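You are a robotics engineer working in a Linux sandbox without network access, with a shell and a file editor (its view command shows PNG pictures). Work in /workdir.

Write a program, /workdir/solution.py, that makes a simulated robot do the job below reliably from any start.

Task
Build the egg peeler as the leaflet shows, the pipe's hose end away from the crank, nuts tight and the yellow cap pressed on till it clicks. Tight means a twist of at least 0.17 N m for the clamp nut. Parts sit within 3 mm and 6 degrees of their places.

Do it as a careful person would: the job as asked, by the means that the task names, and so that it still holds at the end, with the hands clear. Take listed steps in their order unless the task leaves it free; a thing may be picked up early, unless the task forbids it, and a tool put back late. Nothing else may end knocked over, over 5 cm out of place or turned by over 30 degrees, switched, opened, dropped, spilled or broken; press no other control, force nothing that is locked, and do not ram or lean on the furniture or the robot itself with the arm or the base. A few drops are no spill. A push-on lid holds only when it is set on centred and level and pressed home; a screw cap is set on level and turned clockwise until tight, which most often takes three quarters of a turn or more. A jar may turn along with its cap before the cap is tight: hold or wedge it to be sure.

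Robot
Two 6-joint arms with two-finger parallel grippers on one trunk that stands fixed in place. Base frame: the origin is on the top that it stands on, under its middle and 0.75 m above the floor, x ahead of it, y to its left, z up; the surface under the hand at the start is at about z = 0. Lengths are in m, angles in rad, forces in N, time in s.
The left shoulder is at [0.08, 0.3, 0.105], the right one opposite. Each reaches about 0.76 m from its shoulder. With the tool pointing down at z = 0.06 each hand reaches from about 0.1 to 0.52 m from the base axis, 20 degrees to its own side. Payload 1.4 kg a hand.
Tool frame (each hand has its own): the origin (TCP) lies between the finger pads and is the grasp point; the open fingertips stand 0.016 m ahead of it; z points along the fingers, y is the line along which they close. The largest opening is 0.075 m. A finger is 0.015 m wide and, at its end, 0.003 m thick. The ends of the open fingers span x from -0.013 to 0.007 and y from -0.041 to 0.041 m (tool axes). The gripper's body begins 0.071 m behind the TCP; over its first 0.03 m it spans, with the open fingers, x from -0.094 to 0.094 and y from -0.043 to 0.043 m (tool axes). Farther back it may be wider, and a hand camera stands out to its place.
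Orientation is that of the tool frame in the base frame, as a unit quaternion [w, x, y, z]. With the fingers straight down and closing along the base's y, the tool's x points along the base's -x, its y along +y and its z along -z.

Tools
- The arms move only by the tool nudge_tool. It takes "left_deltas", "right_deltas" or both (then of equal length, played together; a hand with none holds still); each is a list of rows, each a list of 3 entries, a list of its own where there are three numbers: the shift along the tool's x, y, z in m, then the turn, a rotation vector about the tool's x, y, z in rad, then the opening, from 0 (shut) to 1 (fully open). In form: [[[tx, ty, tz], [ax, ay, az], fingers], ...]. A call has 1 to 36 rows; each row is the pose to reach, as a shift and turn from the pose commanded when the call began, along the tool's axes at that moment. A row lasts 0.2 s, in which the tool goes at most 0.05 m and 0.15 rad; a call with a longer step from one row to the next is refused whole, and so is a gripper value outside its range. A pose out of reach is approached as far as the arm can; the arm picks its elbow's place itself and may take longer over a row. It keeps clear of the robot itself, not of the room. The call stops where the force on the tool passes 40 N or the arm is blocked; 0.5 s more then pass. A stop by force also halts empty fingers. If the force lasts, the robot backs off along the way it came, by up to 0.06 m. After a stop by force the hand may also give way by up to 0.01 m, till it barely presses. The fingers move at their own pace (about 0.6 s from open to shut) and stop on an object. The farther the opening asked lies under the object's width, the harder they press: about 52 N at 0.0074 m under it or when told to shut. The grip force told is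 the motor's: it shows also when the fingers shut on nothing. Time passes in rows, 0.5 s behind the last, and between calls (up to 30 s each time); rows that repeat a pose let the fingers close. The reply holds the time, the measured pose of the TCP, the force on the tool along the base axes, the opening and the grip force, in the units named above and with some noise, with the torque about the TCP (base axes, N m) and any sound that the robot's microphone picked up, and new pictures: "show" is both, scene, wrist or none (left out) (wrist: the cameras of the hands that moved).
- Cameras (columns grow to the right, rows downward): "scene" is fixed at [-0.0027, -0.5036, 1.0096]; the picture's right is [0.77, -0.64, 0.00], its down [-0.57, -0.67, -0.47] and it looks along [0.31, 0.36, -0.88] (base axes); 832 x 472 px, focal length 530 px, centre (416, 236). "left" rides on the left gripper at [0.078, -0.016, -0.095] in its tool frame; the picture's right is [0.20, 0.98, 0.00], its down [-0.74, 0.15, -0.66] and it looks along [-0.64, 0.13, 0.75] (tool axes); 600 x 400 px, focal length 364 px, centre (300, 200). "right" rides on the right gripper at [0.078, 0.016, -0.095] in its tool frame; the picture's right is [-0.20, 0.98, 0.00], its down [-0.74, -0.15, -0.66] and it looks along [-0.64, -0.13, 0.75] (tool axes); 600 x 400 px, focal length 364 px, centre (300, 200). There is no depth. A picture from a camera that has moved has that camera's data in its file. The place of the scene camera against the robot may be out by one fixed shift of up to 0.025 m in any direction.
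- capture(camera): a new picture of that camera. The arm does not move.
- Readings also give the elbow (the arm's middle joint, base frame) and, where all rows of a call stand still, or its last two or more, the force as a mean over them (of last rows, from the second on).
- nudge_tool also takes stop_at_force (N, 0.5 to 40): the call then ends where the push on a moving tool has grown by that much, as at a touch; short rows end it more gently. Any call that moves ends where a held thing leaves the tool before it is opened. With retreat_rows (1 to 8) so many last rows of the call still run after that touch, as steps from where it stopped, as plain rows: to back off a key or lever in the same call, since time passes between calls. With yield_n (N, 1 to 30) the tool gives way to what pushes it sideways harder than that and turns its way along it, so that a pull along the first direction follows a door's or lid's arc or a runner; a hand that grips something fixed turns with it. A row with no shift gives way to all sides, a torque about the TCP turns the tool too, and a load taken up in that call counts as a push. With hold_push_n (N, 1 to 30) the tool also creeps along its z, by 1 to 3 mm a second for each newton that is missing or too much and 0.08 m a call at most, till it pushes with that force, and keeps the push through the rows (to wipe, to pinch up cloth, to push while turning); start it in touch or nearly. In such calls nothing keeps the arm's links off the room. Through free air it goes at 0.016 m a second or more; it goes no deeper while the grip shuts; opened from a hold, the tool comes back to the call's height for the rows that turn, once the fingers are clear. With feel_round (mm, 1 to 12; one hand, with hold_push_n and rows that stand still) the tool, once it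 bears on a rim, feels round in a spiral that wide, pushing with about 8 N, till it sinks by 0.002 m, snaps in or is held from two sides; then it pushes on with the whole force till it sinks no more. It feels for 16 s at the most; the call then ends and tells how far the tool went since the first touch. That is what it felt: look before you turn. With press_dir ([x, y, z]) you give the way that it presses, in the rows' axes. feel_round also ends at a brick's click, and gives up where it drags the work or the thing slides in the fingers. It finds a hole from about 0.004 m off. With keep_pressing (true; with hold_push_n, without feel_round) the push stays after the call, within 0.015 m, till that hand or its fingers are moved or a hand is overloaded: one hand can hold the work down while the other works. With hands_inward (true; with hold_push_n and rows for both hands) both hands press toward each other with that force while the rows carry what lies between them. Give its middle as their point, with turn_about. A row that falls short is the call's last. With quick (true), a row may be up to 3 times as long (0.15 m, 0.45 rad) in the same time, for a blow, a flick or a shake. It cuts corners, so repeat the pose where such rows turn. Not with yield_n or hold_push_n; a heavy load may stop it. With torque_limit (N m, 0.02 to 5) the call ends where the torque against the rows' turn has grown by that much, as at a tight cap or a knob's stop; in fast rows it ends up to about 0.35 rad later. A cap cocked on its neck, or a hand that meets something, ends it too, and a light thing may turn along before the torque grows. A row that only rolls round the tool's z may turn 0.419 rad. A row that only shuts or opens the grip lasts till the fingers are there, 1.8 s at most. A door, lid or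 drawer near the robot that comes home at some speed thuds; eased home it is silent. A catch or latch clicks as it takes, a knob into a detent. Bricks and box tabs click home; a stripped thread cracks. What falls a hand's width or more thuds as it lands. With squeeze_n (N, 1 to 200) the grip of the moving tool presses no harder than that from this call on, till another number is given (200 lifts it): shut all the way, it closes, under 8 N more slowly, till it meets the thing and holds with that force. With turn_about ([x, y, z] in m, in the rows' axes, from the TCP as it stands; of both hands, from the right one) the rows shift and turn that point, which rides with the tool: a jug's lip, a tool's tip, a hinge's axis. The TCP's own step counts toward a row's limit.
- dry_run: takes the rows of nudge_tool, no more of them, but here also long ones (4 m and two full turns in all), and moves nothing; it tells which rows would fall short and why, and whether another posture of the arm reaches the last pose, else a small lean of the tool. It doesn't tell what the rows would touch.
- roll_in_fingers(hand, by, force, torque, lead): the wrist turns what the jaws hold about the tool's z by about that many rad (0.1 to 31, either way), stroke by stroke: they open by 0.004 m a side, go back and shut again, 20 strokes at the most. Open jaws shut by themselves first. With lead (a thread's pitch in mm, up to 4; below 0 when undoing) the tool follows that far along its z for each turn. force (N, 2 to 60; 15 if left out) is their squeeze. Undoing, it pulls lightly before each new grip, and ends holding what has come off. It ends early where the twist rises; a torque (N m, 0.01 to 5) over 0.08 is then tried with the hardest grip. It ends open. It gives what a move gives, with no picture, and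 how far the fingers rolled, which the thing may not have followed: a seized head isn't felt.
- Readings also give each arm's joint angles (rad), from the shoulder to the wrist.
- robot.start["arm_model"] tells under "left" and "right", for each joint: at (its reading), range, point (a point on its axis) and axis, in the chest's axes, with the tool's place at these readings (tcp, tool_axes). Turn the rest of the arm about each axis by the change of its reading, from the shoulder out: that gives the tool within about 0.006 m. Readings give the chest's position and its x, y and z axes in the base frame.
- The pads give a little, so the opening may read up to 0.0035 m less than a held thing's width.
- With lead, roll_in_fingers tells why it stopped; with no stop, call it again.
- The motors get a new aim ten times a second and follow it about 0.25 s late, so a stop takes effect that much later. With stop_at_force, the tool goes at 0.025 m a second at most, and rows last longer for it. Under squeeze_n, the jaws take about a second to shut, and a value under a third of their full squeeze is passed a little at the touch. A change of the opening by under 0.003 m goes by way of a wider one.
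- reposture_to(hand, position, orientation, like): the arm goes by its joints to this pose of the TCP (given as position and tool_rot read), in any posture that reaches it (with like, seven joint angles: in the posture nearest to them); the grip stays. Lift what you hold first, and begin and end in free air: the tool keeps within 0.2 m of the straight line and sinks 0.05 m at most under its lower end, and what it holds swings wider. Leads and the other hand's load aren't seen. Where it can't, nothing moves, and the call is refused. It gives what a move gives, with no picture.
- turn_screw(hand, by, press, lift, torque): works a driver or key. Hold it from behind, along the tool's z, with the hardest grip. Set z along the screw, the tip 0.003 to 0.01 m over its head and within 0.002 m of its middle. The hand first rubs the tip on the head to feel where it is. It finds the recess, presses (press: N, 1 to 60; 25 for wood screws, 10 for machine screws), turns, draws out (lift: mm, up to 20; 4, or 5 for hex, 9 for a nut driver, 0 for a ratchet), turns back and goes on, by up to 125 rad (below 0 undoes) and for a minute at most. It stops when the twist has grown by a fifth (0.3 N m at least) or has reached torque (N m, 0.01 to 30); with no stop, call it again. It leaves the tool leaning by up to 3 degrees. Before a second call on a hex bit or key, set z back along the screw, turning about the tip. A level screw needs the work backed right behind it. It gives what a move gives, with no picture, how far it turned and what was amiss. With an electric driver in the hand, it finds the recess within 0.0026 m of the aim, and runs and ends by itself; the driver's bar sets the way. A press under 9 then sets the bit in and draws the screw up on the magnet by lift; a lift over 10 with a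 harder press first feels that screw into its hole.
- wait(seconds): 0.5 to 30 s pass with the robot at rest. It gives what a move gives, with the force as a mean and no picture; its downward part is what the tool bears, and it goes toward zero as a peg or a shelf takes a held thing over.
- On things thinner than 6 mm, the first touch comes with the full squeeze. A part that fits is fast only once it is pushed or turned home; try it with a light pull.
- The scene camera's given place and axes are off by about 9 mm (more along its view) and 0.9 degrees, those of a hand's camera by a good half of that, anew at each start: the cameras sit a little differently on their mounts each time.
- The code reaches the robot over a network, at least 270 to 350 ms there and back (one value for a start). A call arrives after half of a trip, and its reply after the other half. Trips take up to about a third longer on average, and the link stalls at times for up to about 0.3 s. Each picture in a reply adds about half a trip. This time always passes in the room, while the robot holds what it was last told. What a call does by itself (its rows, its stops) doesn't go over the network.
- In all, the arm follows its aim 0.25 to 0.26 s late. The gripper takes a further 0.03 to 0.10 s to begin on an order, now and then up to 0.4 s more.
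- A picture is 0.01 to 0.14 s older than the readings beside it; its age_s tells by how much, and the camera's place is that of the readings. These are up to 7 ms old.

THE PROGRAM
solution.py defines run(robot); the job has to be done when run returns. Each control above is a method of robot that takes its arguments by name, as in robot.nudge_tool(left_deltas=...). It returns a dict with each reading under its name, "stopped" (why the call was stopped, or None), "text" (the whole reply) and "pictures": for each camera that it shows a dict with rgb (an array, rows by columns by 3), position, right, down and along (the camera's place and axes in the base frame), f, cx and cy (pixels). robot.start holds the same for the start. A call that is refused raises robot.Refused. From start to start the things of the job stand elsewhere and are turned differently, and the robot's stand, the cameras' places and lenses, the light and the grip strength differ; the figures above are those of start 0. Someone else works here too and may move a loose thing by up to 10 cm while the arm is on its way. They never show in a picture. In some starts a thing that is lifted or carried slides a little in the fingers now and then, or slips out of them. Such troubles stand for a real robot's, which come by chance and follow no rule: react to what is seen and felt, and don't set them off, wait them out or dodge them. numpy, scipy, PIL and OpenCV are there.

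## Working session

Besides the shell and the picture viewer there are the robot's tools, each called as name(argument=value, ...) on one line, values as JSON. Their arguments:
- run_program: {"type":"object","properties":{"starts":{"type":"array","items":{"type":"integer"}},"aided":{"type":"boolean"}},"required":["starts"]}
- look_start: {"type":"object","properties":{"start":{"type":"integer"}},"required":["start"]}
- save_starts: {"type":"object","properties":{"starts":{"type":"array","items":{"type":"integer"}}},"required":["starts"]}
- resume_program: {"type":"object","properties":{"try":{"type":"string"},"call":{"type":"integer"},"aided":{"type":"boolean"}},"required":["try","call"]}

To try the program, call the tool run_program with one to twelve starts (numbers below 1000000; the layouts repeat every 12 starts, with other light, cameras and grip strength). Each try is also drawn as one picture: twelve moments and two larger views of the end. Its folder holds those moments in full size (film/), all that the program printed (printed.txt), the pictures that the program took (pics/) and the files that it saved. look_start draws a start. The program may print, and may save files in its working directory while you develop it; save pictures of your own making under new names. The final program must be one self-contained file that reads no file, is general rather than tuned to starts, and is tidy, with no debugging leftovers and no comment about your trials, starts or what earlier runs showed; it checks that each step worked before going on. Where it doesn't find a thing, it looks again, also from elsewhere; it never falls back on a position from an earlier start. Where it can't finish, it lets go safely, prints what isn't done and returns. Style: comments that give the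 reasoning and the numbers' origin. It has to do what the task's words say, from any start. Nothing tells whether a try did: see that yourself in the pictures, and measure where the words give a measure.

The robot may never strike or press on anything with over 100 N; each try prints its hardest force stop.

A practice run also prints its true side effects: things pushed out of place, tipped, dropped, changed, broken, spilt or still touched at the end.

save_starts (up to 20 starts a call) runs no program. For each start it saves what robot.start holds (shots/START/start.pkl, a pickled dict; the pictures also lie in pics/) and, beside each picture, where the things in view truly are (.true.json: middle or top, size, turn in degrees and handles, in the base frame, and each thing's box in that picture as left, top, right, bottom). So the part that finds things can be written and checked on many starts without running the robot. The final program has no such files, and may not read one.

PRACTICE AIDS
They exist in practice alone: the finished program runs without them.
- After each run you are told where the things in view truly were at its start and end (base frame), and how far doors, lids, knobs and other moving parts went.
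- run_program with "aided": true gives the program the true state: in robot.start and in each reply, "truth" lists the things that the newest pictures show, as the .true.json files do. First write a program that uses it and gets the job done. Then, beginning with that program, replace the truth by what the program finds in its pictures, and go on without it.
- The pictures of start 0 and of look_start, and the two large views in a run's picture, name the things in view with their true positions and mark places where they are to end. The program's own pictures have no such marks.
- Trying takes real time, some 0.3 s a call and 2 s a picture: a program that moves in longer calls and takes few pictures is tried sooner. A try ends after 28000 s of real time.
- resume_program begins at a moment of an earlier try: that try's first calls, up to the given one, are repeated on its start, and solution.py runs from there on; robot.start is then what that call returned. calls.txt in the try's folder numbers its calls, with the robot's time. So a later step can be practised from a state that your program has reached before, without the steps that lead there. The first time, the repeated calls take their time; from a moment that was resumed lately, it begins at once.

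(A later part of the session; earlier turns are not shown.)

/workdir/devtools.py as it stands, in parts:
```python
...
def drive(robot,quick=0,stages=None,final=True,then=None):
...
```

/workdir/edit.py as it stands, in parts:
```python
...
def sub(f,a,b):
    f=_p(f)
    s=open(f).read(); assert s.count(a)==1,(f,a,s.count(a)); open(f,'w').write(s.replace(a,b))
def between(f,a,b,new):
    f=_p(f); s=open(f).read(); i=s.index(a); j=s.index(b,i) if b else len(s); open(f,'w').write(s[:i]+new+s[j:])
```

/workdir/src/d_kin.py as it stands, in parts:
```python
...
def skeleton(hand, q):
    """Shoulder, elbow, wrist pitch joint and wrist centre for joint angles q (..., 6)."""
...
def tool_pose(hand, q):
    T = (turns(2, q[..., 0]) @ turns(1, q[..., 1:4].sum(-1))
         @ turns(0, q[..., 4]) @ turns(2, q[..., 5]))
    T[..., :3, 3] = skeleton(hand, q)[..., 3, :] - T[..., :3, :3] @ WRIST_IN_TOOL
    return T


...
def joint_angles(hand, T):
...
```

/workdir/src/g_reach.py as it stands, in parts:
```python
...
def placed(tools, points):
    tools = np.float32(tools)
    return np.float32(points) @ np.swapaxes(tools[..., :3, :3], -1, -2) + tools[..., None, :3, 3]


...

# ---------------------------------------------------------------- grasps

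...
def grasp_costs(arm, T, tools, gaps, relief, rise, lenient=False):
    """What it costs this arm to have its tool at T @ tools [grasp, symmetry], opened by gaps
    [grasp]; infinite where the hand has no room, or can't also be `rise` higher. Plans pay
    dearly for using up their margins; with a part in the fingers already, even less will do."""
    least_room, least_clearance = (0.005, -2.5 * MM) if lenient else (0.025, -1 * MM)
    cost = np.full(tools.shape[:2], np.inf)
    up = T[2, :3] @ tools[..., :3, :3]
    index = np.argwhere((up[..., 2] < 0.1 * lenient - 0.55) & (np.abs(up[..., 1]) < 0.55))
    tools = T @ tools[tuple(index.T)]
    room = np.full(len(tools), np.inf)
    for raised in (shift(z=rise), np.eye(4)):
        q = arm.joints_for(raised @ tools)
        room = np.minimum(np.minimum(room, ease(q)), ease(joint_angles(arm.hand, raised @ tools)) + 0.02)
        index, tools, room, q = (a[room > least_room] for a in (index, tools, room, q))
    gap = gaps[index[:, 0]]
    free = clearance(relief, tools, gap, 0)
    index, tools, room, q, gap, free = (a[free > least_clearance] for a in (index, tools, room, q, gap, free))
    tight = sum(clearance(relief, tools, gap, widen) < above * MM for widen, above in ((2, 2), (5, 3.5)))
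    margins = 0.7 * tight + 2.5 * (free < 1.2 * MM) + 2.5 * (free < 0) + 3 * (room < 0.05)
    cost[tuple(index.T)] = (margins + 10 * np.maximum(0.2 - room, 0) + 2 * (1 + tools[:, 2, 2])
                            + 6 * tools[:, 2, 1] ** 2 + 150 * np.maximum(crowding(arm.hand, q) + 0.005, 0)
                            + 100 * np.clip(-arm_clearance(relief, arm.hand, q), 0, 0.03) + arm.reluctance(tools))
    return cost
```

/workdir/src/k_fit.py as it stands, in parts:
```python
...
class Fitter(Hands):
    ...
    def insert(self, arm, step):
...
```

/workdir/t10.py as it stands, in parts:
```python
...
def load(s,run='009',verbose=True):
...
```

```bash
cd /workdir; cp -r src src_old6; cat src/b_models.py | head -60; grep -n "crowding" src/*.py; cat src/i_survey.py
```

```text
# ---------------------------------------------------------------- the kit
# Sizes are in mm, measured on the parts. The frame's origin is on the table under the middle
# of its plate, with x toward the crank; most other origins are at the part's middle.

PIERS, STUD_Y, ROLLER_Y, GUARD_Y, SPINDLE_XY = (-125, 45), 47, 13, 35, (113, -13)
PLATE_TOP, PIER_TOP, STUD_TOP, SLOT_FLOOR, BOSS_TOP, SPINDLE_TOP = 16, 49.6, 99.6, 60.5, 48, 105.4
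BOTH = (-1, 1)


def frame_shape():
    solids = [box((-149.5, 149.5), (-64.5, 64.5), (4, PLATE_TOP)),
              post(*SPINDLE_XY, 10.75, (PLATE_TOP, BOSS_TOP)),
              post(*SPINDLE_XY, 4.9, (BOSS_TOP, SPINDLE_TOP), False)]
    for x, inward in zip(PIERS, (1, -1)):
        solids.append(box((x - 10.5, x + 10.5), (-58.5, 58.5), (PLATE_TOP, PIER_TOP)))
        back, wall, mouth = x + inward * np.array([13.2, 15.45, 27.3])
        for side in BOTH:
            y = side * GUARD_Y
            solids += [post(x, side * STUD_Y, 2.7, (PIER_TOP, STUD_TOP), False),
                       box((back, mouth), (y - 6.6, y + 6.6), (PLATE_TOP, SLOT_FLOOR)),
                       box((back, wall), (y - 6.6, y + 6.6), (SLOT_FLOOR, 82))]
            solids += [box((wall, mouth), (y + 2.8 * s, y + 6.6 * s), (SLOT_FLOOR, 82)) for s in BOTH]
    return Shape(solids)


def pan_shape():
    def wall(xs, ys):
        return hull([(x - lean * np.sign(x), y - lean * np.sign(y), z)
                     for x in xs for y in ys for z, lean in ((-11, 0.5), (13.6, 0))])
    return Shape([box((-72, 72), (-26.6, 26.6), (-14, -11))]
                 + [wall((-72.5, 72.5), (24.7 * s, 27.1 * s)) for s in BOTH]
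                 + [wall((70.1 * s, 72.5 * s), (-27.1, 27.1)) for s in BOTH])


def block_shape():
    bar = (-8.95, 8.95)
    middle = [(-8.3, -4.5), (8.3, -4.5), (8.3, 9.2), (5.7, 13), (-5.7, 13), (-8.3, 9.2)]
    outer = [(47, -4.5), (47, 13), (20.3, 13), (17.7, 9.2), (17.7, -4.5)]
    return Shape([box(bar, (-47, 47), (-13, -4.5)), slab(bar, middle)]
                 + [post(0, STUD_Y * s, 11, (-13, 13)) for s in BOTH]
                 + [slab(bar, [(y * s, z) for y, z in outer]) for s in BOTH],
                 [bore(0, STUD_Y * s, z, 3.5) for s in BOTH for z in (-13, 13)])


def clamp_shape():
    """Its origin is 20 mm over its underside."""
    prong = [(11.3, 30), (11.3, 44), (8.5, 44), (6.7, 41), (6.7, 30)]
    return Shape([box((-8.9, 8.9), (-47, 47), (-20, -11.7)),
                  box((-3.85, 3.85), (-11.3, 11.3), (-11.7, 30))]
                 + [post(0, STUD_Y * s, 11, (-20, -11.7)) for s in BOTH]
                 + [slab((-3.85, 3.85), [(y * s, z) for y, z in prong]) for s in BOTH],
                 [bore(0, STUD_Y * s, z, 3.35) for s in BOTH for z in (-20, -11.7)])


def shaft(radius, span, painted=True):
    return rod(EX, (0, 0, 0), radius, span, painted)


src/g_reach.py:48:def crowding(hand, q):
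src/g_reach.py:154:                            + 6 * tools[:, 2, 1] ** 2 + 150 * np.maximum(crowding(arm.hand, q) + 0.005, 0)
src/h_motion.py:175:        risk = np.clip(0.025 - low, 0, 0.04) + 2 * np.maximum(crowding(arm.hand, paths), 0)
src/i_survey.py:45:        q = q[(ease(q) > 0.1) & (crowding(arm.hand, np.nan_to_num(q)) < -0.01)][:6000]
src/j_hands.py:130:        limit = max(crowding(arm.hand, arm.joints_for(T)) + MM, -4 * MM)
src/j_hands.py:133:            if arm.ease(q) > 0.03 and not crowding(arm.hand, q) > limit:
src/k_fit.py:57:            if arm.ease(q) > 0.03 and crowding(arm.hand, q) < -0.01 \


# ---------------------------------------------------------------- looking around

# Places on the table, 2 cm apart, that one of the arms can reach.
CELLS = np.array([(x, y, 0.012) for x in np.arange(0.02, 0.73, 0.02) for y in np.arange(-0.66, 0.67, 0.02)])
CELLS = CELLS[np.min([np.linalg.norm(CELLS - BASE[hand], axis=1) for hand in HANDS], axis=0) < 0.64]
CELLS = CELLS[np.min([np.linalg.norm(CELLS - T[:3, 3], axis=1) for _, T in ROBOT_PARTS], axis=0) > 0.06]

# Until they have been found, the frame and the parts may stand anywhere, and the leaflet anywhere
# at the back. While both arms move, each keeps to its half; else the other one is parked.
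ANYTHING_LOW = (Shape([box((-100, 760), (-700, 700), (0, 108))]), np.eye(4))
ANY_LEAFLET = (Shape([slab((-700, 700), [(-480, 0), (-630, 270), (-760, 270), (-760, 0)])]), turn(EZ, np.pi / 2))
FENCE = Shape([box((-100, 430), (-40, 40), (0, 600))])
PARKED = {hand: np.array([1.0 * side, -0.3, 1.6, 1.3, 0, 0]) for hand, side in SIDE.items()}
PARKED_ARM = Shape([box((-105, 110), (-48, 48), (0, 420)), box((110, 340), (-60, 60), (0, 420))])


def sharpness(points, cameras):
    """How well, from 0 to 1, cameras [..., 4, 4] show things at points, by distance and slant."""
    sight = np.float32(points) - np.float32(cameras[..., None, :3, 3])
    far = np.linalg.norm(sight, axis=-1)
    return np.minimum((0.27 / far) ** 2, 1) * ramp(-sight[..., 2] / far, 0.2, 0.6)


def rough_frames(view):
    """Poses that the frame may have in a picture; its two piers look alike from either end."""
    found = [T for _, T in Overhead(view, ROBOT_PARTS).search(FRAME, 0)[:3]]
    return found + [T @ shift(sum(PIERS) * MM) @ turn(EZ, np.pi) for T in found]


def around(places, spread):
    """Weights for CELLS: high near the places, and a little everywhere."""
    apart = np.linalg.norm(CELLS[:, None, :2] - np.array(places)[:, :2], axis=2).min(1)
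    return np.exp(-0.5 * (apart / spread) ** 2) + 0.012


class Viewpoints:
    """Postures from which one arm can look at the table, on its own side and over everything."""

    def __init__(self, arm):
        self.arm = arm
        low, high = (-1.7, 0.1, 0.24, 2.0, -1.0, -2.0), (1.7, 0.44, 0.52, 3.5, 1.0, 2.0)
        q = bend_arm(*np.random.default_rng(0).uniform(low, high, (40000, 6)).T)
        q = q[(ease(q) > 0.1) & (crowding(arm.hand, np.nan_to_num(q)) < -0.01)][:6000]
        relief = Relief(ROBOT_PARTS + [ANYTHING_LOW, ANY_LEAFLET, (FENCE, shift(y=-0.04 * SIDE[arm.hand]))])
        self.postures = q[clearance(relief, arm.true_tool(q), FULL_GAP, 14) > 0.03][:1500]
        # Directions from the camera, in steps of 10 pixels, in which the fingers leave the view free.
        slopes = np.stack([*np.meshgrid(np.arange(-29, 30), np.arange(-19, 16)), np.full((35, 59), 36.4)], -1)
        rays = apply(arm.mount, slopes.reshape(-1, 3))
        hidden = np.any([shape.hides(apply(inv(T), rays), apply(inv(T), arm.mount[:3, 3]), 3 * MM)
                         for shape, T in fingers_at(np.eye(4), FULL_GAP)], axis=0)
        self.free = np.pad(~hidden.reshape(35, 59), 1)
        self.freshness = np.ones(len(self.postures))

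    def take(self, number):
        """That posture. It and those near it are passed over for the next few pictures."""
        eyes = (tool_pose(self.arm.hand, self.postures) @ self.arm.mount)[:, :3, 3]
        near = np.exp(-(np.linalg.norm(eyes - eyes[number], axis=1) / 0.07) ** 2)
        self.freshness = (0.1 + 0.9 * self.freshness) * (1 - near)
        return self.postures[number]

    def sights(self, points):
        """How well each posture shows each point."""
        cameras = np.float32(self.arm.true_tool(self.postures) @ self.arm.mount)
        X = (np.float32(points) - cameras[:, None, :3, 3]) @ cameras[:, :3, :3]
        u, v = (np.clip(36.4 * X[..., k] / np.maximum(X[..., 2], 1e-3) + middle, 0, 2 * middle).astype(int)
                for k, middle in ((0, 30), (1, 20)))
        return self.free[np.minimum(v, 36), u] * sharpness(points, cameras)


class Lookout(Rig):
    """The robot with its picture of the table, and the ways to keep that up to date."""

    def __init__(self, robot):
        super().__init__(robot)
        self.scene = Scene()
        self.viewpoints = {arm: Viewpoints(arm) for arm in self.arms}
        self.sightings = []

    def relief(self, arm=None, without=(), both=False):
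        """What an arm has to keep clear of; the other arm is parked, unless both move."""
        bodies = self.scene.bodies(without) + [ANY_LEAFLET] * bool(self.scene.missing([LEAFLET]))
        bodies += [ANYTHING_LOW] * bool(self.scene.missing([FRAME]))
        for hand in HANDS:
            if arm and hand != arm.hand:
                bodies.append((FENCE, shift(y=0.04 * SIDE[hand])) if both else
                              (PARKED_ARM, shift(*BASE[hand]) @ turn(EZ, PARKED[hand][0])))
        return Relief(bodies)

    def park(self, arms):
        for arm in arms:
            if np.abs(arm.joints - PARKED[arm.hand]).max() > 0.1:
                self.travel({arm: (PARKED[arm.hand], self.relief())})

    def go(self, arm, q):
        self.park([other for other in self.arms if other is not arm])
        self.travel({arm: (q, self.relief(arm))})

    def look_from(self, goals):
        """Send arms to postures on their own sides, and take a picture with each."""
        self.travel({arm: (q, self.relief(arm, both=len(goals) > 1)) for arm, q in goals.items()})
        return self.looks(list(goals))

    def look_at(self, unseen, arms):
        """Take the pictures that show the most of what is unseen (a weight for each of CELLS,
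        which is lowered by as much as they do show)."""
        goals, left, open_ = {}, unseen.copy(), unseen > 0.01 * unseen.max()
        for arm in arms:
            points = self.viewpoints[arm]
            sights = points.sights(CELLS[open_])
            way = np.abs(points.postures - arm.joints).max(1)
            best = (sights @ np.float32(left[open_]) * (1 - 0.04 * way) * points.freshness).argmax()
            goals[arm] = points.take(best)
            left[open_] *= 1 - 0.8 * sights[best]
        views = self.look_from(goals)
        for view in views:
            unseen *= self.left_unseen(view)
        return views

    def left_unseen(self, view):
        """What a picture leaves of the chance that something lies at each of CELLS unnoticed."""
        left = 1 - 0.8 * view.shows(CELLS, self.scene.bodies(self.scene.of(TRAY))) * sharpness(CELLS, view.pose)
        for leaflet in self.scene.of(LEAFLET):
            x, y, _ = apply(inv(leaflet.pose), CELLS).T
            left[(x > 0.18) | ((x > 0.03) & (np.abs(y) < 0.2))] = 0
        return left

    def survey(self):
        views = self.find_frame()
        views += self.study_frame()
        unseen = np.ones(len(CELLS))
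        for view in views:
            view.refresh()
            unseen *= self.left_unseen(view)
        for _ in range(4):
            views += self.look_at(unseen, self.arms)
        self.search((TRAY, LEAFLET, *PARTS), unseen, views)

    def find_frame(self):
        """Look at the middle of the table till the frame shows whole. The first pictures also
        tell where each camera sits on its gripper."""
        unseen = np.exp(-0.5 * (((CELLS - [0.35, 0, 0]) / [0.12, 0.17, 1]) ** 2).sum(1))
        views, mounts, found = [], {}, []
        for round_ in range(8):
            new = self.look_at(unseen, self.arms)
            views += new
            for view in new:
                mount, score = measure_mount(view)
                if score > mounts.get(view.arm, 0):
                    mounts[view.arm], view.arm.measured_mount = score, mount
                    view.arm.set_errors(view.arm.errors)
                view.refresh()
                found += [(rate(view, FRAME, T, ROBOT_PARTS, (8, 5, 3, 1.5, 0.8), UNCALIBRATED), view)
                          for T in rough_frames(view)]
            match, view = max(found, key=lambda entry: entry[0].score * ramp(entry[0].share, 0.3, 0.9))
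            if round_ > 0 and match.score * ramp(match.share, 0.3, 0.9) > 0.68 - 0.03 * round_:
                self.sightings.append(sighting(view, match))
                self.scene.things.append(Thing(FRAME, calibrate(self.arms, self.sightings)))
                self.sight_frame([other for other in views if other is not view])
                return views
        raise Trouble("the frame is not to be seen")

    def sight_frame(self, views):
        """Calibrate the arms further with those of the views that show the frame well."""
        frame = self.scene.frame
        for view in views:
            view.refresh()
            matches = [rate(view, FRAME, T, ROBOT_PARTS, (8, 5, 3, 1.5, 0.8), UNCALIBRATED)
                       for T in (frame.pose, slid(view, FRAME.shape, frame.pose, 0.04))]
            match = max(matches, key=lambda match: match.score)
            if match.score > 0.6 and match.share > 0.4:
                self.sightings.append(sighting(view, match))
                frame.pose = calibrate(self.arms, self.sightings)

    def study_frame(self):
        """Look at the frame from postures that differ as much as they can in every joint."""
        views, tried = [], {arm: [s.joints for s in self.sightings if s.arm is arm] for arm in self.arms}
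        for round_ in range(7):
            if round_ >= 3 and min(sum(s.arm is arm for s in self.sightings) for arm in self.arms) >= 5:
                break
            goals = {}
            for arm, points in self.viewpoints.items():
                sights = points.sights(apply(self.scene.frame.pose, thinned(FRAME.shape.edges, 60)[:, :3]))
                worth = (sights > 0).mean(1) ** 3 * sights.mean(1) ** 0.5
                good = points.postures[np.argsort(worth)[-70:]]
                apart = (good[:, None] - np.array(tried[arm] + [np.full(6, 9)])) * [1, 1, 1, 1, 1, 0.4]
                goals[arm] = good[np.linalg.norm(apart, axis=2).min(1).argmax()]
                tried[arm].append(goals[arm])
            views += self.look_from(goals)
            self.sight_frame(views[-2:])
        return views

    def search(self, kinds, unseen, views):
        """Find what is missing of these kinds, in the views given and in as many more as it takes.
        The longer it takes, the fainter a find will do; each is checked from close by later."""
        overheads = []
        for least in (0.56, 0.54, 0.5, 0.46, 0.42, 0.38, 0.34, 0.34):
            hiders = self.scene.bodies(self.scene.of(TRAY))
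            overheads += [Overhead(view, hiders) for view in views[len(overheads):]]
            self.scene.find([kind for kind in kinds if kind.facing], views, overheads, least - 0.14)
            self.scene.find([kind for kind in kinds if not kind.facing], views, overheads, least)
            if not self.scene.missing(kinds):
                return
            for _ in range(2):
                views += self.look_at(unseen, self.arms)

    def seek(self, kind, places):
        """Search for what is missing of one kind, at first around some places."""
        self.park(self.arms)
        for arm in self.arms:
            arm.opening = 1.0
        unseen = around(places, 0.06) if len(places) else np.ones(len(CELLS))
        self.search([kind], unseen, self.look_at(unseen, self.arms) + self.look_at(unseen, self.arms))

    def fit_frame(self, view, known, starts=()):
        """The frame with all that is on it, as one more picture shows it. `known` is the inverse
        variance of its pose so far; the new one is returned."""
        frame = self.scene.frame
        hiders = self.scene.hiders(view, frame.pose, FRAME.radius, [frame] + self.scene.fitted) + view.arm.held(view)
        matches = [fit(view, self.scene.assembly(), T, known, (5, 3, 1.5, 0.8), hiders) for T in (frame.pose, *starts)]
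        match = max(matches, key=lambda match: match.score + 0.05 * (match is matches[0]))
        note("  frame", match.score, match.share, gap_between(match.pose, frame.pose) * U)
        if match.score < 0.33 and match.share > 0.15:
            raise Missing(frame)
        self.scene.move_frame(match.pose)
        return np.linalg.inv(np.linalg.inv(match.certainty + known) + np.linalg.inv(leeway(0.3, 0.3, 0.1, 0.1)))

    def place_frame(self, view):
        """The same for a first picture from another posture, in which the arm's errors differ."""
        start = slid(view, self.scene.assembly(), self.scene.frame.pose, 0.012, view.arm.held(view))
        return self.fit_frame(view, leeway(1.5, 1, 0.3, 0.4), [start])

    def seek_frame(self):
        self.park(self.arms)
        frame, whole = self.scene.frame, self.scene.assembly()
        unseen = around(apply(frame.pose, FRAME.shape.body), 0.03)
        for _ in range(6):
            found = [fit(view, whole, T, leeway(25, 1.5, 0.4, 8), (8, 5, 3, 1.5, 0.8), ROBOT_PARTS)
                     for view in self.look_at(unseen, [arm for arm in self.arms if not arm.load])
                     for T in [frame.pose] + rough_frames(view)]
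            match = max(found, key=lambda match: match.score * ramp(match.share, 0.3, 0.7))
            note("  seek frame", match.score, match.share, gap_between(match.pose, frame.pose) * U)
            if match.score * ramp(match.share, 0.3, 0.7) > 0.48:
                return self.scene.move_frame(laid_flat(match.pose))
        raise Missing(frame)


UNCALIBRATED = leeway(30, 30, 6, 10)  # how far off a picture can be before the arm is calibrated
```

```bash
cd /workdir; cat > e3.py <<'E'
from edit import *
between('g_reach.py','def crowding(hand, q):','# ---------------------------------------------------------------- grasps','''def from_rod(X, a, b):
    """The distances of points [..., n, 3] from the line between a and b [..., 3]."""
    X, along = X - np.asarray(a)[..., None, :], np.subtract(b, a)[..., None, :]
    share = np.clip((X * along).sum(-1) / (along ** 2).sum(-1), 0, 1)
    return np.linalg.norm(X - share[..., None] * along, axis=-1)


# The robot keeps its hands off itself by a coarse model of its own. Balls on the left hand (place
# and radius) and rods for the foot plate, the mast and its base (ends and radius), fitted to where
# its dry runs begin to refuse poses, agree with that within 8 mm.
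HAND_BALLS = MM * np.array([(x, y * side, z, radius) for side in BOTH for x, y, z, radius
                            in ((-4, 37, 0, 0), (-6, 48, -59, 7), (-65, 35, -64, 20))]
                           + [(81, -19, -111, 7), (-42, 0, -141, 19)])
FIXED_RODS = MM * np.array([(60, 229, 33, 60, 371, 33, 56), (0, 0, -50, 0, 0, 49, 60), (0, 0, 0, 0, 0, 900, 25)])


def crowding(hand, q):
    """How much nearer than is comfortable (m) the arm is to the robot's other parts and to itself."""
    shoulder, elbow, pitch, wrist = np.moveaxis(skeleton(hand, q), -2, 0)
    X = placed(tool_pose(hand, q), HAND_BALLS[:, :3] * [1, SIDE[hand], 1])
    mirrored = np.stack([X[..., 0], np.abs(X[..., 1]), X[..., 2]], -1)
    gaps = [from_rod(mirrored, rod[:3], rod[3:6]) - rod[6] for rod in FIXED_RODS] + [from_rod(X, shoulder, elbow) - 0.055]
    forearm = np.linalg.norm(np.linspace(elbow, pitch, 7)[..., :2], axis=-1).min(0)
    return np.max([(HAND_BALLS[:, 3] + 4 * MM - np.min(gaps, axis=0)).max(-1), 0.075 - forearm,
                   0.095 - np.linalg.norm(wrist[..., :2], axis=-1)], axis=0)


''')
sub('g_reach.py','''    cost[tuple(index.T)] = (margins + 10 * np.maximum(0.2 - room, 0) + 2 * (1 + tools[:, 2, 2])
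                            + 6 * tools[:, 2, 1] ** 2 + 150 * np.maximum(crowding(arm.hand, q) + 0.005, 0)
''','''    crowded = np.maximum(crowding(arm.hand, q) + 0.008, 0)
    cost[tuple(index.T)] = (margins + 10 * np.maximum(0.2 - room, 0) + 2 * (1 + tools[:, 2, 2])
                            + 6 * tools[:, 2, 1] ** 2 + np.where(crowded < 0.024, 250 * crowded, np.inf)
''')
E
cat edit.py; python e3.py; cat > t62.py <<'E'
from devtools import *
D=pickle.load(open('dry2.pkl','rb'))
for mode in (0,1,2):
    x=np.array([crowding(h,joint_angles(h,b))*1000 for h,m,op,g,b in D if b is not None and m==mode]); print(mode,np.percentile(x,[0,2,10,50,90,100]).round())
E
python t62.py; (python mock.py q 9 7 0 1 2 3 > o1.txt 2>&1 &) ; python mock.py q 4 5 6 8 10 11 > o2.txt 2>&1; sleep 15; cat o1.txt o2.txt
```

```text
def _p(f): return '/workdir/src/'+f if '/' not in f else '/workdir/'+f
def sub(f,a,b):
    f=_p(f)
    s=open(f).read(); assert s.count(a)==1,(f,a,s.count(a)); open(f,'w').write(s.replace(a,b))
def between(f,a,b,new):
    f=_p(f); s=open(f).read(); i=s.index(a); j=s.index(b,i) if b else len(s); open(f,'w').write(s[:i]+new+s[j:])
0 [-7. -2.  1.  5. 12. 23.]
1 [-7. -5. -2.  4. 15. 24.]
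2 [-1. -1.  1. 13. 32. 72.]
== 9 lack ['clamp nut', 'spindle cap']
panL0 bloL1 bloL3 rolL0 rolL4 claR1 claL5 nutR2 tl135.0 nutL2 tl135.0 nutL2 tl135.0 nutR2 tl90.0 guaR1 spaR0 wheR1 capR1 pipL2 | t 1066 calls 536 cpu 32
== 7 lack ['spindle cap']
panL0 bloL0 bloL1 rolL0 rolL5 claL0 claL1 nutL2 tl135.0 nutL2 tl120.0 nutL3 tl67.5 nutR3 tl105.0 guaL4 guaR4> guaL0 spaL0 wheR4> wheL1 capL1 pipL0 | t 1128 calls 575 cpu 38
== 0 lack ['spindle cap']
panL1 bloL0 bloL7> bloL3 rolL0 rolL6 claR1 claR3 nutR2 tr135.0 nutR3 tl135.0 nutL3 tr82.5 nutL6 tl105.0 guaR1 guaR4> guaL0 spaR0 wheR4 capL1 pipL0 | t 1183 calls 580 cpu 43
== 1 lack []
panL4 bloL1 bloL2 rolL0 rolL8 claR0 claR5 nutL2 tl90.0 nutR2 tr75.0 nutR2 tr135.0 nutL3 tl135.0 guaR0 guaR1 spaR0 wheR0 capR1 pipL0 | t 1052 calls 535 cpu 28
== 2 lack []
panL0 bloL0 bloL1 rolL0 rolL5 claL0 claR1 nutL2 tl120.0 nutR2 tl135.0 nutR2 tl90.0 nutL3 tl135.0 guaR1 guaR2 spaR0 wheR2 capL1 pipL3 | t 1037 calls 532 cpu 33
== 4 lack ['clamp nut', 'spindle cap']
panL5> panR2 bloL1 bloL4> bloR0 rolL0 rolL5 claR0 claL1 nutR2 tr135.0 nutL2 tr135.0 nutL2 tl82.5 nutR3 tr67.5 guaR0 guaR3 spaR1 wheR5> wheL1 capL1 pipL1 | t 1226 calls 603 cpu 38
== 5 lack ['spindle cap']
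panL5 bloL0 bloL1 rolL0 rolL8 claR0 claR2 nutR2 tr135.0 nutR2 tr75.0 nutL2 tl90.0 nutR2 tl135.0 guaR0 guaR1 spaR2 wheR0 capR1 pipL2 | t 1046 calls 535 cpu 28
== 6 lack ['clamp nut', 'spindle cap']
panL4> panR0 bloR1 bloL1 rolL1 rolL4 claR1 nutR1 tr135.0 nutR2 tr135.0 nutR2 tr135.0 nutR2 tl135.0 guaR0 spaR2 wheR1 capR1 pipL1 | t 1141 calls 554 cpu 29
== 8 lack ['spindle cap']
panL0 bloL0 bloL2 rolL0 rolL4 claL1 claR2 nutL2 tl135.0 nutL2 tl105.0 nutR2 tl135.0 nutR4 tl90.0 guaL2 guaR2 spaL0 wheR1 capL1 pipL2 | t 1061 calls 534 cpu 29
== 10 lack []
panL1 bloR0 bloL0 rolL0 rolL8 claL0 claR0 nutR2 tl135.0 nutR2 tr90.0 nutR2 tl135.0 nutR3 tl90.0 guaR0 guaR1 spaR1 wheR1 capR3 pipL5 | t 1072 calls 536 cpu 27
== 11 lack ['spindle cap']
panL1 bloL0 bloL2 rolL0 rolL5 claL0 claL2 nutL2 tl105.0 nutL2 tr97.5 nutR2 tl105.0 nutR7> nutL2 tl127.5 guaR3 guaL4 spaL0 wheR1 capL1 pipL0 | t 1140 calls 560 cpu 35
```

```bash
cd /workdir; cat devtools.py summ.py; cat > solution.py <<'E'
import sys; sys.path.insert(0,'/workdir')
from devtools import *
def run(robot): drive(robot,quick=3.0)
E
df -h /workdir | tail -1; du -sh runs
```

```text
from lib import *
OFF={'drive roller':14,'idle roller':3.5,'spray pipe':-15.7}
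def true_centre(th):
    k=th.kind; c={'bearing clamp':(0,0,12),'crank wheel':(0,0,10)}.get(k.name,(OFF.get(k.name,0),0,0)); return apply(th.pose,np.array(c)*MM)
def report(sc,TR):
    used=set(); out=[]
    for th in sc.things:
        if th.kind not in PARTS: out.append(f'{th.kind.name[:4]}{th.belief:.2f}@{th.place[0]*1000:.0f},{th.place[1]*1000:.0f},{heading(th.pose[:,0])/DEG:.0f}'); continue
        c=true_centre(th); C=[(np.linalg.norm(c-t['centre']),i) for i,t in enumerate(TR) if t['name']==th.kind.name]
        d,i=min(C) if C else (9,-1); nm=th.kind.name.split()[-1][:4]
        if d<0.02: used.add(i); out.append(f'{nm}{th.belief:.2f}'+(f'({d*1000:.0f})' if d>0.004 else ''))
        else: out.append(f'!!{nm}{th.belief:.2f}@{c[0]*1000:.0f},{c[1]*1000:.0f},{c[2]*1000:.0f}')
    print('  ',' '.join(out)); print('   MISSED',[(t['name'],t['centre']) for i,t in enumerate(TR) if i not in used and t['name'] in KINDS and 'frame' not in t['name']],'lack',[k.name for k in sc.missing(PARTS)])
class Spy:
    """wraps the robot: keeps replies"""
    def __init__(s,r): s._r=r; s.start=r.start; s.Refused=r.Refused; s.log=[r.start]; s.n=0
    def __getattr__(s,n):
        f=getattr(s._r,n)
        def g(**kw):
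            r=f(**kw); s.n+=n!='dry_run'; r['call']=(s.n,n,{k:v for k,v in kw.items() if 'deltas' not in k}); s.log.append(r); return r
        return g
import io
class _P(pickle.Pickler):
    def persistent_id(s,o):
        if isinstance(o,Kind): return ('k',o.name)
        if isinstance(o,Shape):
            for k in KINDS.values():
                if k.shape is o: return ('s',k.name)
            for h,x in FITTED_TRAYS.items():
                if x is o: return ('t',h)
        if isinstance(o,(Spy,Fake)): return ('r',0)
        if isinstance(o,(View,Overhead,Relief)): return ('n',0)
class _U(pickle.Unpickler):
    def persistent_load(s,p): return {'k':lambda:KINDS[p[1]],'s':lambda:KINDS[p[1]].shape,'t':lambda:FITTED_TRAYS[p[1]],'r':lambda:s.robot,'n':lambda:None}[p[0]]()
def save_job(J,f):
    with open(f,'wb') as o: _P(o).dump(J)
def open_job(f,robot):
    with open(f,'rb') as o: u=_U(o); u.robot=robot; J=u.load()
    for a in J.arms: a.__dict__.setdefault('setbacks',[]); a.__dict__.setdefault('width',0.)
    for p in J.viewpoints.values(): p.__dict__.setdefault('freshness',np.ones(len(p.postures)))
    return J
def views_of(L,J):
    V=[]
    for r in L[1:]:
        for arm in J.arms:
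            if arm.hand in r.get('pictures',{}): arm.read(r); V.append(View(r['pictures'][arm.hand],arm,arm.joints,arm.gap)); V[-1].n=r['call'][0]
    return V
import traceback
def short_trace(e):
    fr=traceback.extract_tb(e.__traceback__); print('EXC',repr(e)[:300],' < '.join(f'{f.name}:{f.lineno}' for f in fr[::-1][:5]),'|',fr[-1].line)
def resumed(robot,f,n):
    robot=Spy(robot); robot.n=n; J=open_job('/workdir/runs/'+f,robot); return robot,J
def mark(J,name=None):
    save_job(J,f'job{J.robot.n}.pkl'); print('MARK',J.robot.n,name or '')
def last_truth(robot,name):
    for r in robot.log[::-1]:
        T=[t for t in r.get('truth',[]) if name in t['name']]
        if T: return [(t['centre'],t['yaw'],t.get('tilt')) for t in T]
def dump(robot): pickle.dump(robot.log,open('log.pkl','wb'))
import lib, copy as _copy
class Spy2(Spy):
    """also snapshots the job at every picture, keeps pictures as JPEG, logs notes to a file"""
    job=None
    def __getattr__(s,n):
        f=getattr(s._r,n)
        def g(**kw):
            r=f(**kw); s.n+=n!='dry_run'; q=dict(r); q['call']=(s.n,n,{k:(v if 'deltas' not in k else (len(v),v[-1])) for k,v in kw.items()}); s.t=r.get('t',getattr(s,'t',0))
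            if r.get('pictures'):
                q['pictures']={h:dict(p,rgb=cv2.imencode('.jpg',p['rgb'],[cv2.IMWRITE_JPEG_QUALITY,96,cv2.IMWRITE_JPEG_SAMPLING_FACTOR,cv2.IMWRITE_JPEG_SAMPLING_FACTOR_444])[1]) for h,p in r['pictures'].items()}
                J=_copy.copy(s.job); J.viewpoints={}; J.pictures=None; J.sightings=[]; b=io.BytesIO(); _P(b).dump(J); q['job']=b.getvalue()
            if r.get('heard') or (r.get('stopped') and 'torque' not in r['stopped'] and 'amount asked' not in r['stopped']): lib.note('   !',r.get('heard') or '',(r.get('stopped') or '')[:150])
            q['aims']={a.hand:a.aim for a in s.job.arms}; q['rows']={k:v for k,v in kw.items() if 'deltas' in k}; s.write(q); s.last=r; return r
        return g
    def write(s,q):
        with open('log.pkl','ab') as f: pickle.dump(q,f)
ALLSTEPS=[st for steps in STAGES for st in steps]
_pid=_P.persistent_id; _pl=_U.persistent_load
_P.persistent_id=lambda s,o: ('st',ALLSTEPS.index(o)) if isinstance(o,Step) else _pid(s,o)
_U.persistent_load=lambda s,p: ALLSTEPS[p[1]] if p[0]=='st' else _pl(s,p)
def state(L,n,back=0):
    """job and views at the last picture call <= n"""
    r=[r for r in L[1:] if 'job' in r and r['call'][0]<=n][-1-back]; u=_U(io.BytesIO(r['job'])); u.robot=None; J=u.load(); V=[]
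    for arm in J.arms:
        arm.read(r)
        if arm.hand in r['pictures']: V.append(View(dict(r['pictures'][arm.hand],rgb=cv2.imdecode(r['pictures'][arm.hand]['rgb'],1)),arm,arm.joints,arm.gap))
    J.reply=r
    return J,V
def load_log(run):
    f=open(glob.glob(f'/workdir/runs/{run}/log.pkl')[0],'rb'); L=[]
    while True:
        try: L.append(pickle.load(f))
        except Exception: return L[0] if isinstance(L[0],list) else L
def drive(robot,quick=0,stages=None,final=True,then=None):
    spy=Spy2(robot); out=open('notes.txt','w',buffering=1); brief=[]; lib.QUICK=quick
    def note_(*a):
        s=' '.join((f'{x:.2f}' if isinstance(x,(float,np.floating)) else '['+' '.join(f'{y:.1f}' for y in x)+']' if isinstance(x,np.ndarray) else str(x)) for x in a)
        out.write(f'{spy.n} {spy.__dict__.get("t",0):.0f} {s}\n')
        if a[0]=='TROUBLE': brief.append(f'{spy.n}:{str(a[1])[:70]}')
    lib.note=note_; t0=time.time()
    J=spy.job=Job(spy); spy.write({k:v for k,v in robot.start.items() if k!='pictures'})
    try:
        J.survey(); note_('SURVEYED',[(t.kind.name.split()[-1],int(t.place[0]*1000),int(t.place[1]*1000),round(t.belief,2)) for t in J.scene.things],'lack',[k.name for k in J.scene.missing(PARTS)])
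        for i,steps in enumerate(STAGES):
        if then: then(J)
    except Exception as e:
        short_trace(e); out.write(traceback.format_exc())
    try:
        J.stand_clear()
        if final:
            for k in range(2): J.look_at(around(apply(J.scene.frame.pose,FRAME.shape.body),0.02),J.arms)
            J.park(J.arms)
    except Exception as e: short_trace(e)
    print('done',len(J.done),'calls',spy.n,'t',spy.t,'real',int(time.time()-t0),'|',' | '.join(brief)[:600])
import sys,re,glob
for d in sorted(glob.glob(f'/workdir/runs/{sys.argv[1]}*'),key=lambda d:int(d.split('start')[1])):
    out=[]; 
    try: lines=open(d+'/notes.txt').read().split('\n')
    except OSError: continue
    for l in lines:
        m=re.match(r'(\d+) (\d+) +(.*)',l)
        if not m: continue
        n,t,s=m.groups(); v=lambda k=3,i=0:' '.join(re.findall(r'\[([^]]*)\]',s)[i].split()[:k])
        if s.startswith('PICK'):
            w=re.match(r'PICK (.*) (left|right) (\S+)',s); out.append(f"\n {n}/{t}s {w[1].split()[-1]} {w[2][0].upper()}{float(w[3]):.0f}"+('' if s.endswith('False') else '>'))
        elif s.startswith('down'): out.append(f'd{v().split()[2]}')
        elif s.startswith('wriggled'): out.append(f'w{v().split()[2]}')
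        elif s.startswith('seated'): out.append(f'ok{s.split("[")[0].split()[-2]}({v()})')
        elif s.startswith('TROUBLE'): out.append(f'!!{n}:{s[8:48]}')
        elif s.startswith('!'): out.append(f'[{n}:{re.sub(r"stopped in row . .(left|right) hand.: ","",s[1:].strip())[:45]}]')
        elif s.startswith('load'):
            x=[float(a) for a in v(6).split()]
            if max(map(abs,x[:3]))>4 or max(map(abs,x[3:]))>4 or float(s.split()[1])<0.35: out.append(f'<{n}:load {s.split()[1]} {max(map(abs,x[:3])):.0f}mm {max(map(abs,x[3:])):.0f}d>')
        elif s.startswith('TURN'): out.append('T'+s.split()[1][0]+s.split()[2][:-3])
        elif s.startswith('TIGHT'): out.append('tight'+s.split()[1])
        elif s.startswith('SURVEYED'): out.append(f'survey {t}s lack'+s.split('lack')[1])
        elif s.startswith('PUT'): out.append('putback')
    o=' '.join(out)
    if len(sys.argv)>2: o='\n'.join(l for i,l in enumerate(o.split('\n')) if i==0 or re.search(r'!!|\[\d|<| w-?\d|putback',l))
    print('==',d.split('/')[-1],o,'\n end',n,t)
/dev/vda        252G  3.3G   78G   5% /
1.8G	runs
```

run_program(starts=[1,4,7,9], aided=true)

```text
start 1: the program ran to its end; ended at 2030 s after 953 calls; force stops 0; side effects: none; picture: runs/029_start1/film.png
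truly, at the start (base frame, m): peeler frame middle [0.33, -0.005, 0.053], turned -90.0 degrees; shell pan middle [0.162, 0.427, 0.018], turned 47.0 degrees; bearing block middle [0.171, 0.212, 0.018], turned -123.0 degrees; bearing block middle [0.449, 0.077, 0.013], turned 178.0 degrees; drive roller middle [0.353, 0.309, 0.026], turned -88.0 degrees; idle roller middle [0.408, 0.322, 0.026], turned -88.0 degrees; spray pipe middle [0.465, 0.318, 0.028], turned -88.0 degrees; bearing clamp middle [0.352, -0.307, 0.04], turned 117.0 degrees; side guard middle [0.435, -0.27, 0.031], turned -90.0 degrees; bearing clamp middle [0.09, -0.423, 0.032], turned 176.0 degrees; side guard middle [0.49, -0.27, 0.031], turned -90.0 degrees; spacer middle [0.25, -0.245, 0.021], turned 12.0 degrees; crank wheel middle [0.413, -0.432, 0.028], turned 55.0 degrees; clamp nut middle [0.09, 0.031, 0.007], turned 93.0 degrees; clamp nut middle [0.211, 0.006, 0.007], turned -21.0 degrees; spindle cap middle [0.148, -0.379, 0.008], turned 147.0 degrees
truly, at the end (base frame, m): peeler frame middle [0.33, -0.005, 0.053], turned -90.0 degrees; shell pan middle [0.329, 0.035, 0.03], turned -90.0 degrees; bearing block middle [0.329, -0.05, 0.063], turned 90.0 degrees; bearing block middle [0.329, 0.121, 0.063], turned -90.0 degrees; drive roller middle [0.316, 0.021, 0.063], turned -90.0 degrees; idle roller middle [0.342, 0.033, 0.063], turned -90.0 degrees; spray pipe middle [0.329, 0.049, 0.132], turned -90.0 degrees; bearing clamp middle [0.33, 0.121, 0.108], turned 90.0 degrees; side guard middle [0.295, 0.035, 0.081], turned -90.0 degrees; bearing clamp middle [0.33, -0.049, 0.108], turned -90.0 degrees; side guard middle [0.365, 0.035, 0.081], turned 90.0 degrees; crank wheel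 middle [0.317, -0.118, 0.094], turned -90.0 degrees; clamp nut middle [0.283, -0.05, 0.098], turned 126.0 degrees; clamp nut middle [0.377, 0.12, 0.098], turned -13.0 degrees; clamp nut middle [0.377, -0.05, 0.098], turned -34.0 degrees; clamp nut middle [0.283, 0.12, 0.098], turned 39.0 degrees
done 17 calls 928 t 2029.6 real 2268 | 240:the frame is not where it was | 307:the hand does not get where it should | 360:the bearing clamp is not where it was | 400:the hand does not get where it should | 791:the spacer does not go onto its seat

start 4: the program ran to its end; ended at 1961 s after 659 calls; force stops 0; side effects: none; picture: runs/029_start4/film.png
truly, at the start (base frame, m): peeler frame middle [0.384, 0.002, 0.053], turned 107.0 degrees; shell pan middle [0.19, 0.279, 0.019], turned 111.0 degrees; bearing block middle [0.345, 0.471, 0.013], turned 87.0 degrees; bearing block middle [0.318, 0.248, 0.021], turned 0.0 degrees; drive roller middle [0.369, 0.308, 0.026], turned -90.0 degrees; idle roller middle [0.424, 0.319, 0.026], turned -90.0 degrees; spray pipe middle [0.481, 0.313, 0.028], turned -90.0 degrees; bearing clamp middle [0.185, -0.292, 0.032], turned 3.0 degrees; side guard middle [0.435, -0.27, 0.031], turned -90.0 degrees; bearing clamp middle [0.111, -0.471, 0.032], turned 164.0 degrees; side guard middle [0.49, -0.27, 0.031], turned -90.0 degrees; spacer middle [0.599, -0.247, 0.013], turned 178.0 degrees; crank wheel middle [0.409, -0.442, 0.028], turned 166.0 degrees; clamp nut middle [0.325, -0.23, 0.015], turned 145.0 degrees; clamp nut middle [0.245, 0.039, 0.007], turned -159.0 degrees; clamp nut middle [0.216, -0.496, 0.007], turned 178.0 degrees
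truly, at the end (base frame, m): peeler frame middle [0.383, 0.002, 0.053], turned 107.0 degrees; shell pan middle [0.395, -0.037, 0.03], turned 107.0 degrees; bearing block middle [0.369, 0.045, 0.063], turned 107.0 degrees; bearing block middle [0.42, -0.118, 0.063], turned -73.0 degrees; drive roller middle [0.403, -0.019, 0.063], turned 107.0 degrees; idle roller middle [0.381, -0.035, 0.063], turned 107.0 degrees; spray pipe middle [0.481, 0.313, 0.028], turned -90.0 degrees; bearing clamp middle [0.371, 0.045, 0.108], turned 107.0 degrees; side guard middle [0.435, -0.27, 0.031], turned -90.0 degrees; bearing clamp middle [0.422, -0.117, 0.108], turned -73.0 degrees; side guard middle [0.49, -0.27, 0.031], turned -90.0 degrees; spacer middle [0.599, -0.247, 0.013], turned 178.0 degrees; crank wheel middle [0.409, -0.442, 0.028], turned 166.0 degrees; clamp nut middle [0.466, -0.103, 0.098], turned -82.0 degrees; clamp nut middle [0.325, 0.031, 0.098], turned -37.0 degrees; clamp nut middle [0.376, -0.132, 0.098], turned -155.0 degrees
EXC Awkward('no hand can take the clamp nut') approach:2051 < pick:2054 < advance:2459 < build:2518 < build:2524 | raise Awkward(thing)
done 10 calls 643 t 1961.2 real 1834 | 266:the bearing clamp is not where it was | 314:the bearing clamp is not where it was | 459:the hand does not get where it should | 500:no hand can take the clamp nut | 506:no hand can take the clamp nut | 512:no hand can take the clamp nut | 519:no hand can take the clamp nut | 527:no hand can take the clamp nut | 534:no hand can take the clamp nut | 545:no hand can take the clamp nut | 552:no hand can take the clamp nut | 559:no hand can take the clamp nut | 565:no hand can take the clamp nut | 571:no hand can take the clamp nut | 583:no hand can take the clamp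 nut | 589:no hand can take the

start 7: the program ran to its end; ended at 1635 s after 760 calls; force stops 0; side effects: none; picture: runs/029_start7/film.png
truly, at the start (base frame, m): peeler frame middle [0.343, 0.162, 0.053], turned -175.0 degrees; shell pan middle [0.19, 0.46, 0.02], turned 48.0 degrees; bearing block middle [0.315, 0.471, 0.021], turned 1.0 degrees; bearing block middle [0.212, 0.303, 0.02], turned -56.0 degrees; drive roller middle [0.367, 0.407, 0.026], turned -89.0 degrees; idle roller middle [0.422, 0.418, 0.026], turned -89.0 degrees; spray pipe middle [0.479, 0.413, 0.028], turned -89.0 degrees; bearing clamp middle [0.312, -0.113, 0.04], turned -86.0 degrees; side guard middle [0.435, -0.17, 0.031], turned -90.0 degrees; bearing clamp middle [0.272, -0.004, 0.032], turned 89.0 degrees; side guard middle [0.49, -0.17, 0.031], turned -90.0 degrees; spacer middle [0.16, -0.055, 0.013], turned -5.0 degrees; crank wheel middle [0.416, -0.339, 0.028], turned -47.0 degrees; clamp nut middle [0.121, -0.175, 0.007], turned 17.0 degrees; clamp nut middle [0.104, -0.118, 0.007], turned -79.0 degrees; clamp nut middle [0.407, -0.22, 0.015], turned 3.0 degrees
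truly, at the end (base frame, m): peeler frame middle [0.343, 0.162, 0.053], turned -175.0 degrees; shell pan middle [0.382, 0.165, 0.03], turned 5.0 degrees; bearing block middle [0.467, 0.172, 0.063], turned -175.0 degrees; bearing block middle [0.297, 0.158, 0.063], turned -175.0 degrees; drive roller middle [0.368, 0.177, 0.063], turned -175.0 degrees; idle roller middle [0.381, 0.152, 0.063], turned -175.0 degrees; spray pipe middle [0.397, 0.166, 0.132], turned -175.0 degrees; bearing clamp middle [0.468, 0.173, 0.108], turned -175.0 degrees; side guard middle [0.381, 0.2, 0.081], turned 5.0 degrees; bearing clamp middle [0.298, 0.158, 0.108], turned 5.0 degrees; side guard middle [0.387, 0.13, 0.081], turned 5.0 degrees; crank wheel middle [0.229, 0.166, 0.094], turned -175.0 degrees; clamp nut middle [0.471, 0.126, 0.098], turned -124.0 degrees; clamp nut middle [0.464, 0.219, 0.098], turned 153.0 degrees; clamp nut middle [0.302, 0.112, 0.098], turned -7.0 degrees; clamp nut middle [0.294, 0.205, 0.098], turned 42.0 degrees
done 17 calls 740 t 1635.3 real 1881 | 460:the side guard does not go onto its seat | 515:the side guard is not where it was

start 9: the program ran to its end; ended at 1740 s after 775 calls; force stops 0; side effects: none; picture: runs/029_start9/film.png
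truly, at the start (base frame, m): peeler frame middle [0.275, 0.075, 0.053], turned -89.0 degrees; shell pan middle [0.163, 0.469, 0.021], turned 11.0 degrees; bearing block middle [0.212, 0.392, 0.021], turned -78.0 degrees; bearing block middle [0.58, 0.426, 0.013], turned 174.0 degrees; drive roller middle [0.319, 0.408, 0.026], turned -90.0 degrees; idle roller middle [0.374, 0.419, 0.026], turned -90.0 degrees; spray pipe middle [0.458, 0.363, 0.018], turned 88.0 degrees; bearing clamp middle [0.117, -0.195, 0.032], turned -118.0 degrees; side guard middle [0.385, -0.17, 0.031], turned -90.0 degrees; bearing clamp middle [0.254, -0.24, 0.04], turned -165.0 degrees; side guard middle [0.44, -0.17, 0.031], turned -90.0 degrees; spacer middle [0.173, -0.023, 0.013], turned -165.0 degrees; crank wheel middle [0.532, -0.201, 0.02], turned 147.0 degrees; clamp nut middle [0.212, -0.396, 0.007], turned -160.0 degrees; clamp nut middle [0.411, -0.352, 0.012], turned -117.0 degrees; clamp nut middle [0.129, 0.074, 0.007], turned -51.0 degrees
truly, at the end (base frame, m): peeler frame middle [0.275, 0.075, 0.053], turned -89.0 degrees; shell pan middle [0.275, 0.117, 0.03], turned -89.0 degrees; bearing block middle [0.272, 0.2, 0.063], turned -89.0 degrees; bearing block middle [0.276, 0.03, 0.063], turned 91.0 degrees; drive roller middle [0.261, 0.099, 0.063], turned -89.0 degrees; idle roller middle [0.286, 0.112, 0.063], turned -89.0 degrees; spray pipe middle [0.273, 0.115, 0.132], turned -89.0 degrees; bearing clamp middle [0.272, 0.2, 0.108], turned -89.0 degrees; side guard middle [0.309, 0.115, 0.081], turned -89.0 degrees; bearing clamp middle [0.276, 0.03, 0.108], turned -89.0 degrees; side guard middle [0.239, 0.114, 0.081], turned -89.0 degrees; crank wheel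 middle [0.265, -0.038, 0.094], turned -88.0 degrees; clamp nut middle [0.229, 0.029, 0.098], turned -122.0 degrees; clamp nut middle [0.323, 0.031, 0.098], turned -80.0 degrees; clamp nut middle [0.32, 0.201, 0.098], turned 88.0 degrees; clamp nut middle [0.226, 0.199, 0.098], turned -147.0 degrees
done 17 calls 754 t 1739.7 real 1904 | 415:the hand does not get where it should | 454:the hand does not get where it should | 476:the clamp nut is not where it was
```

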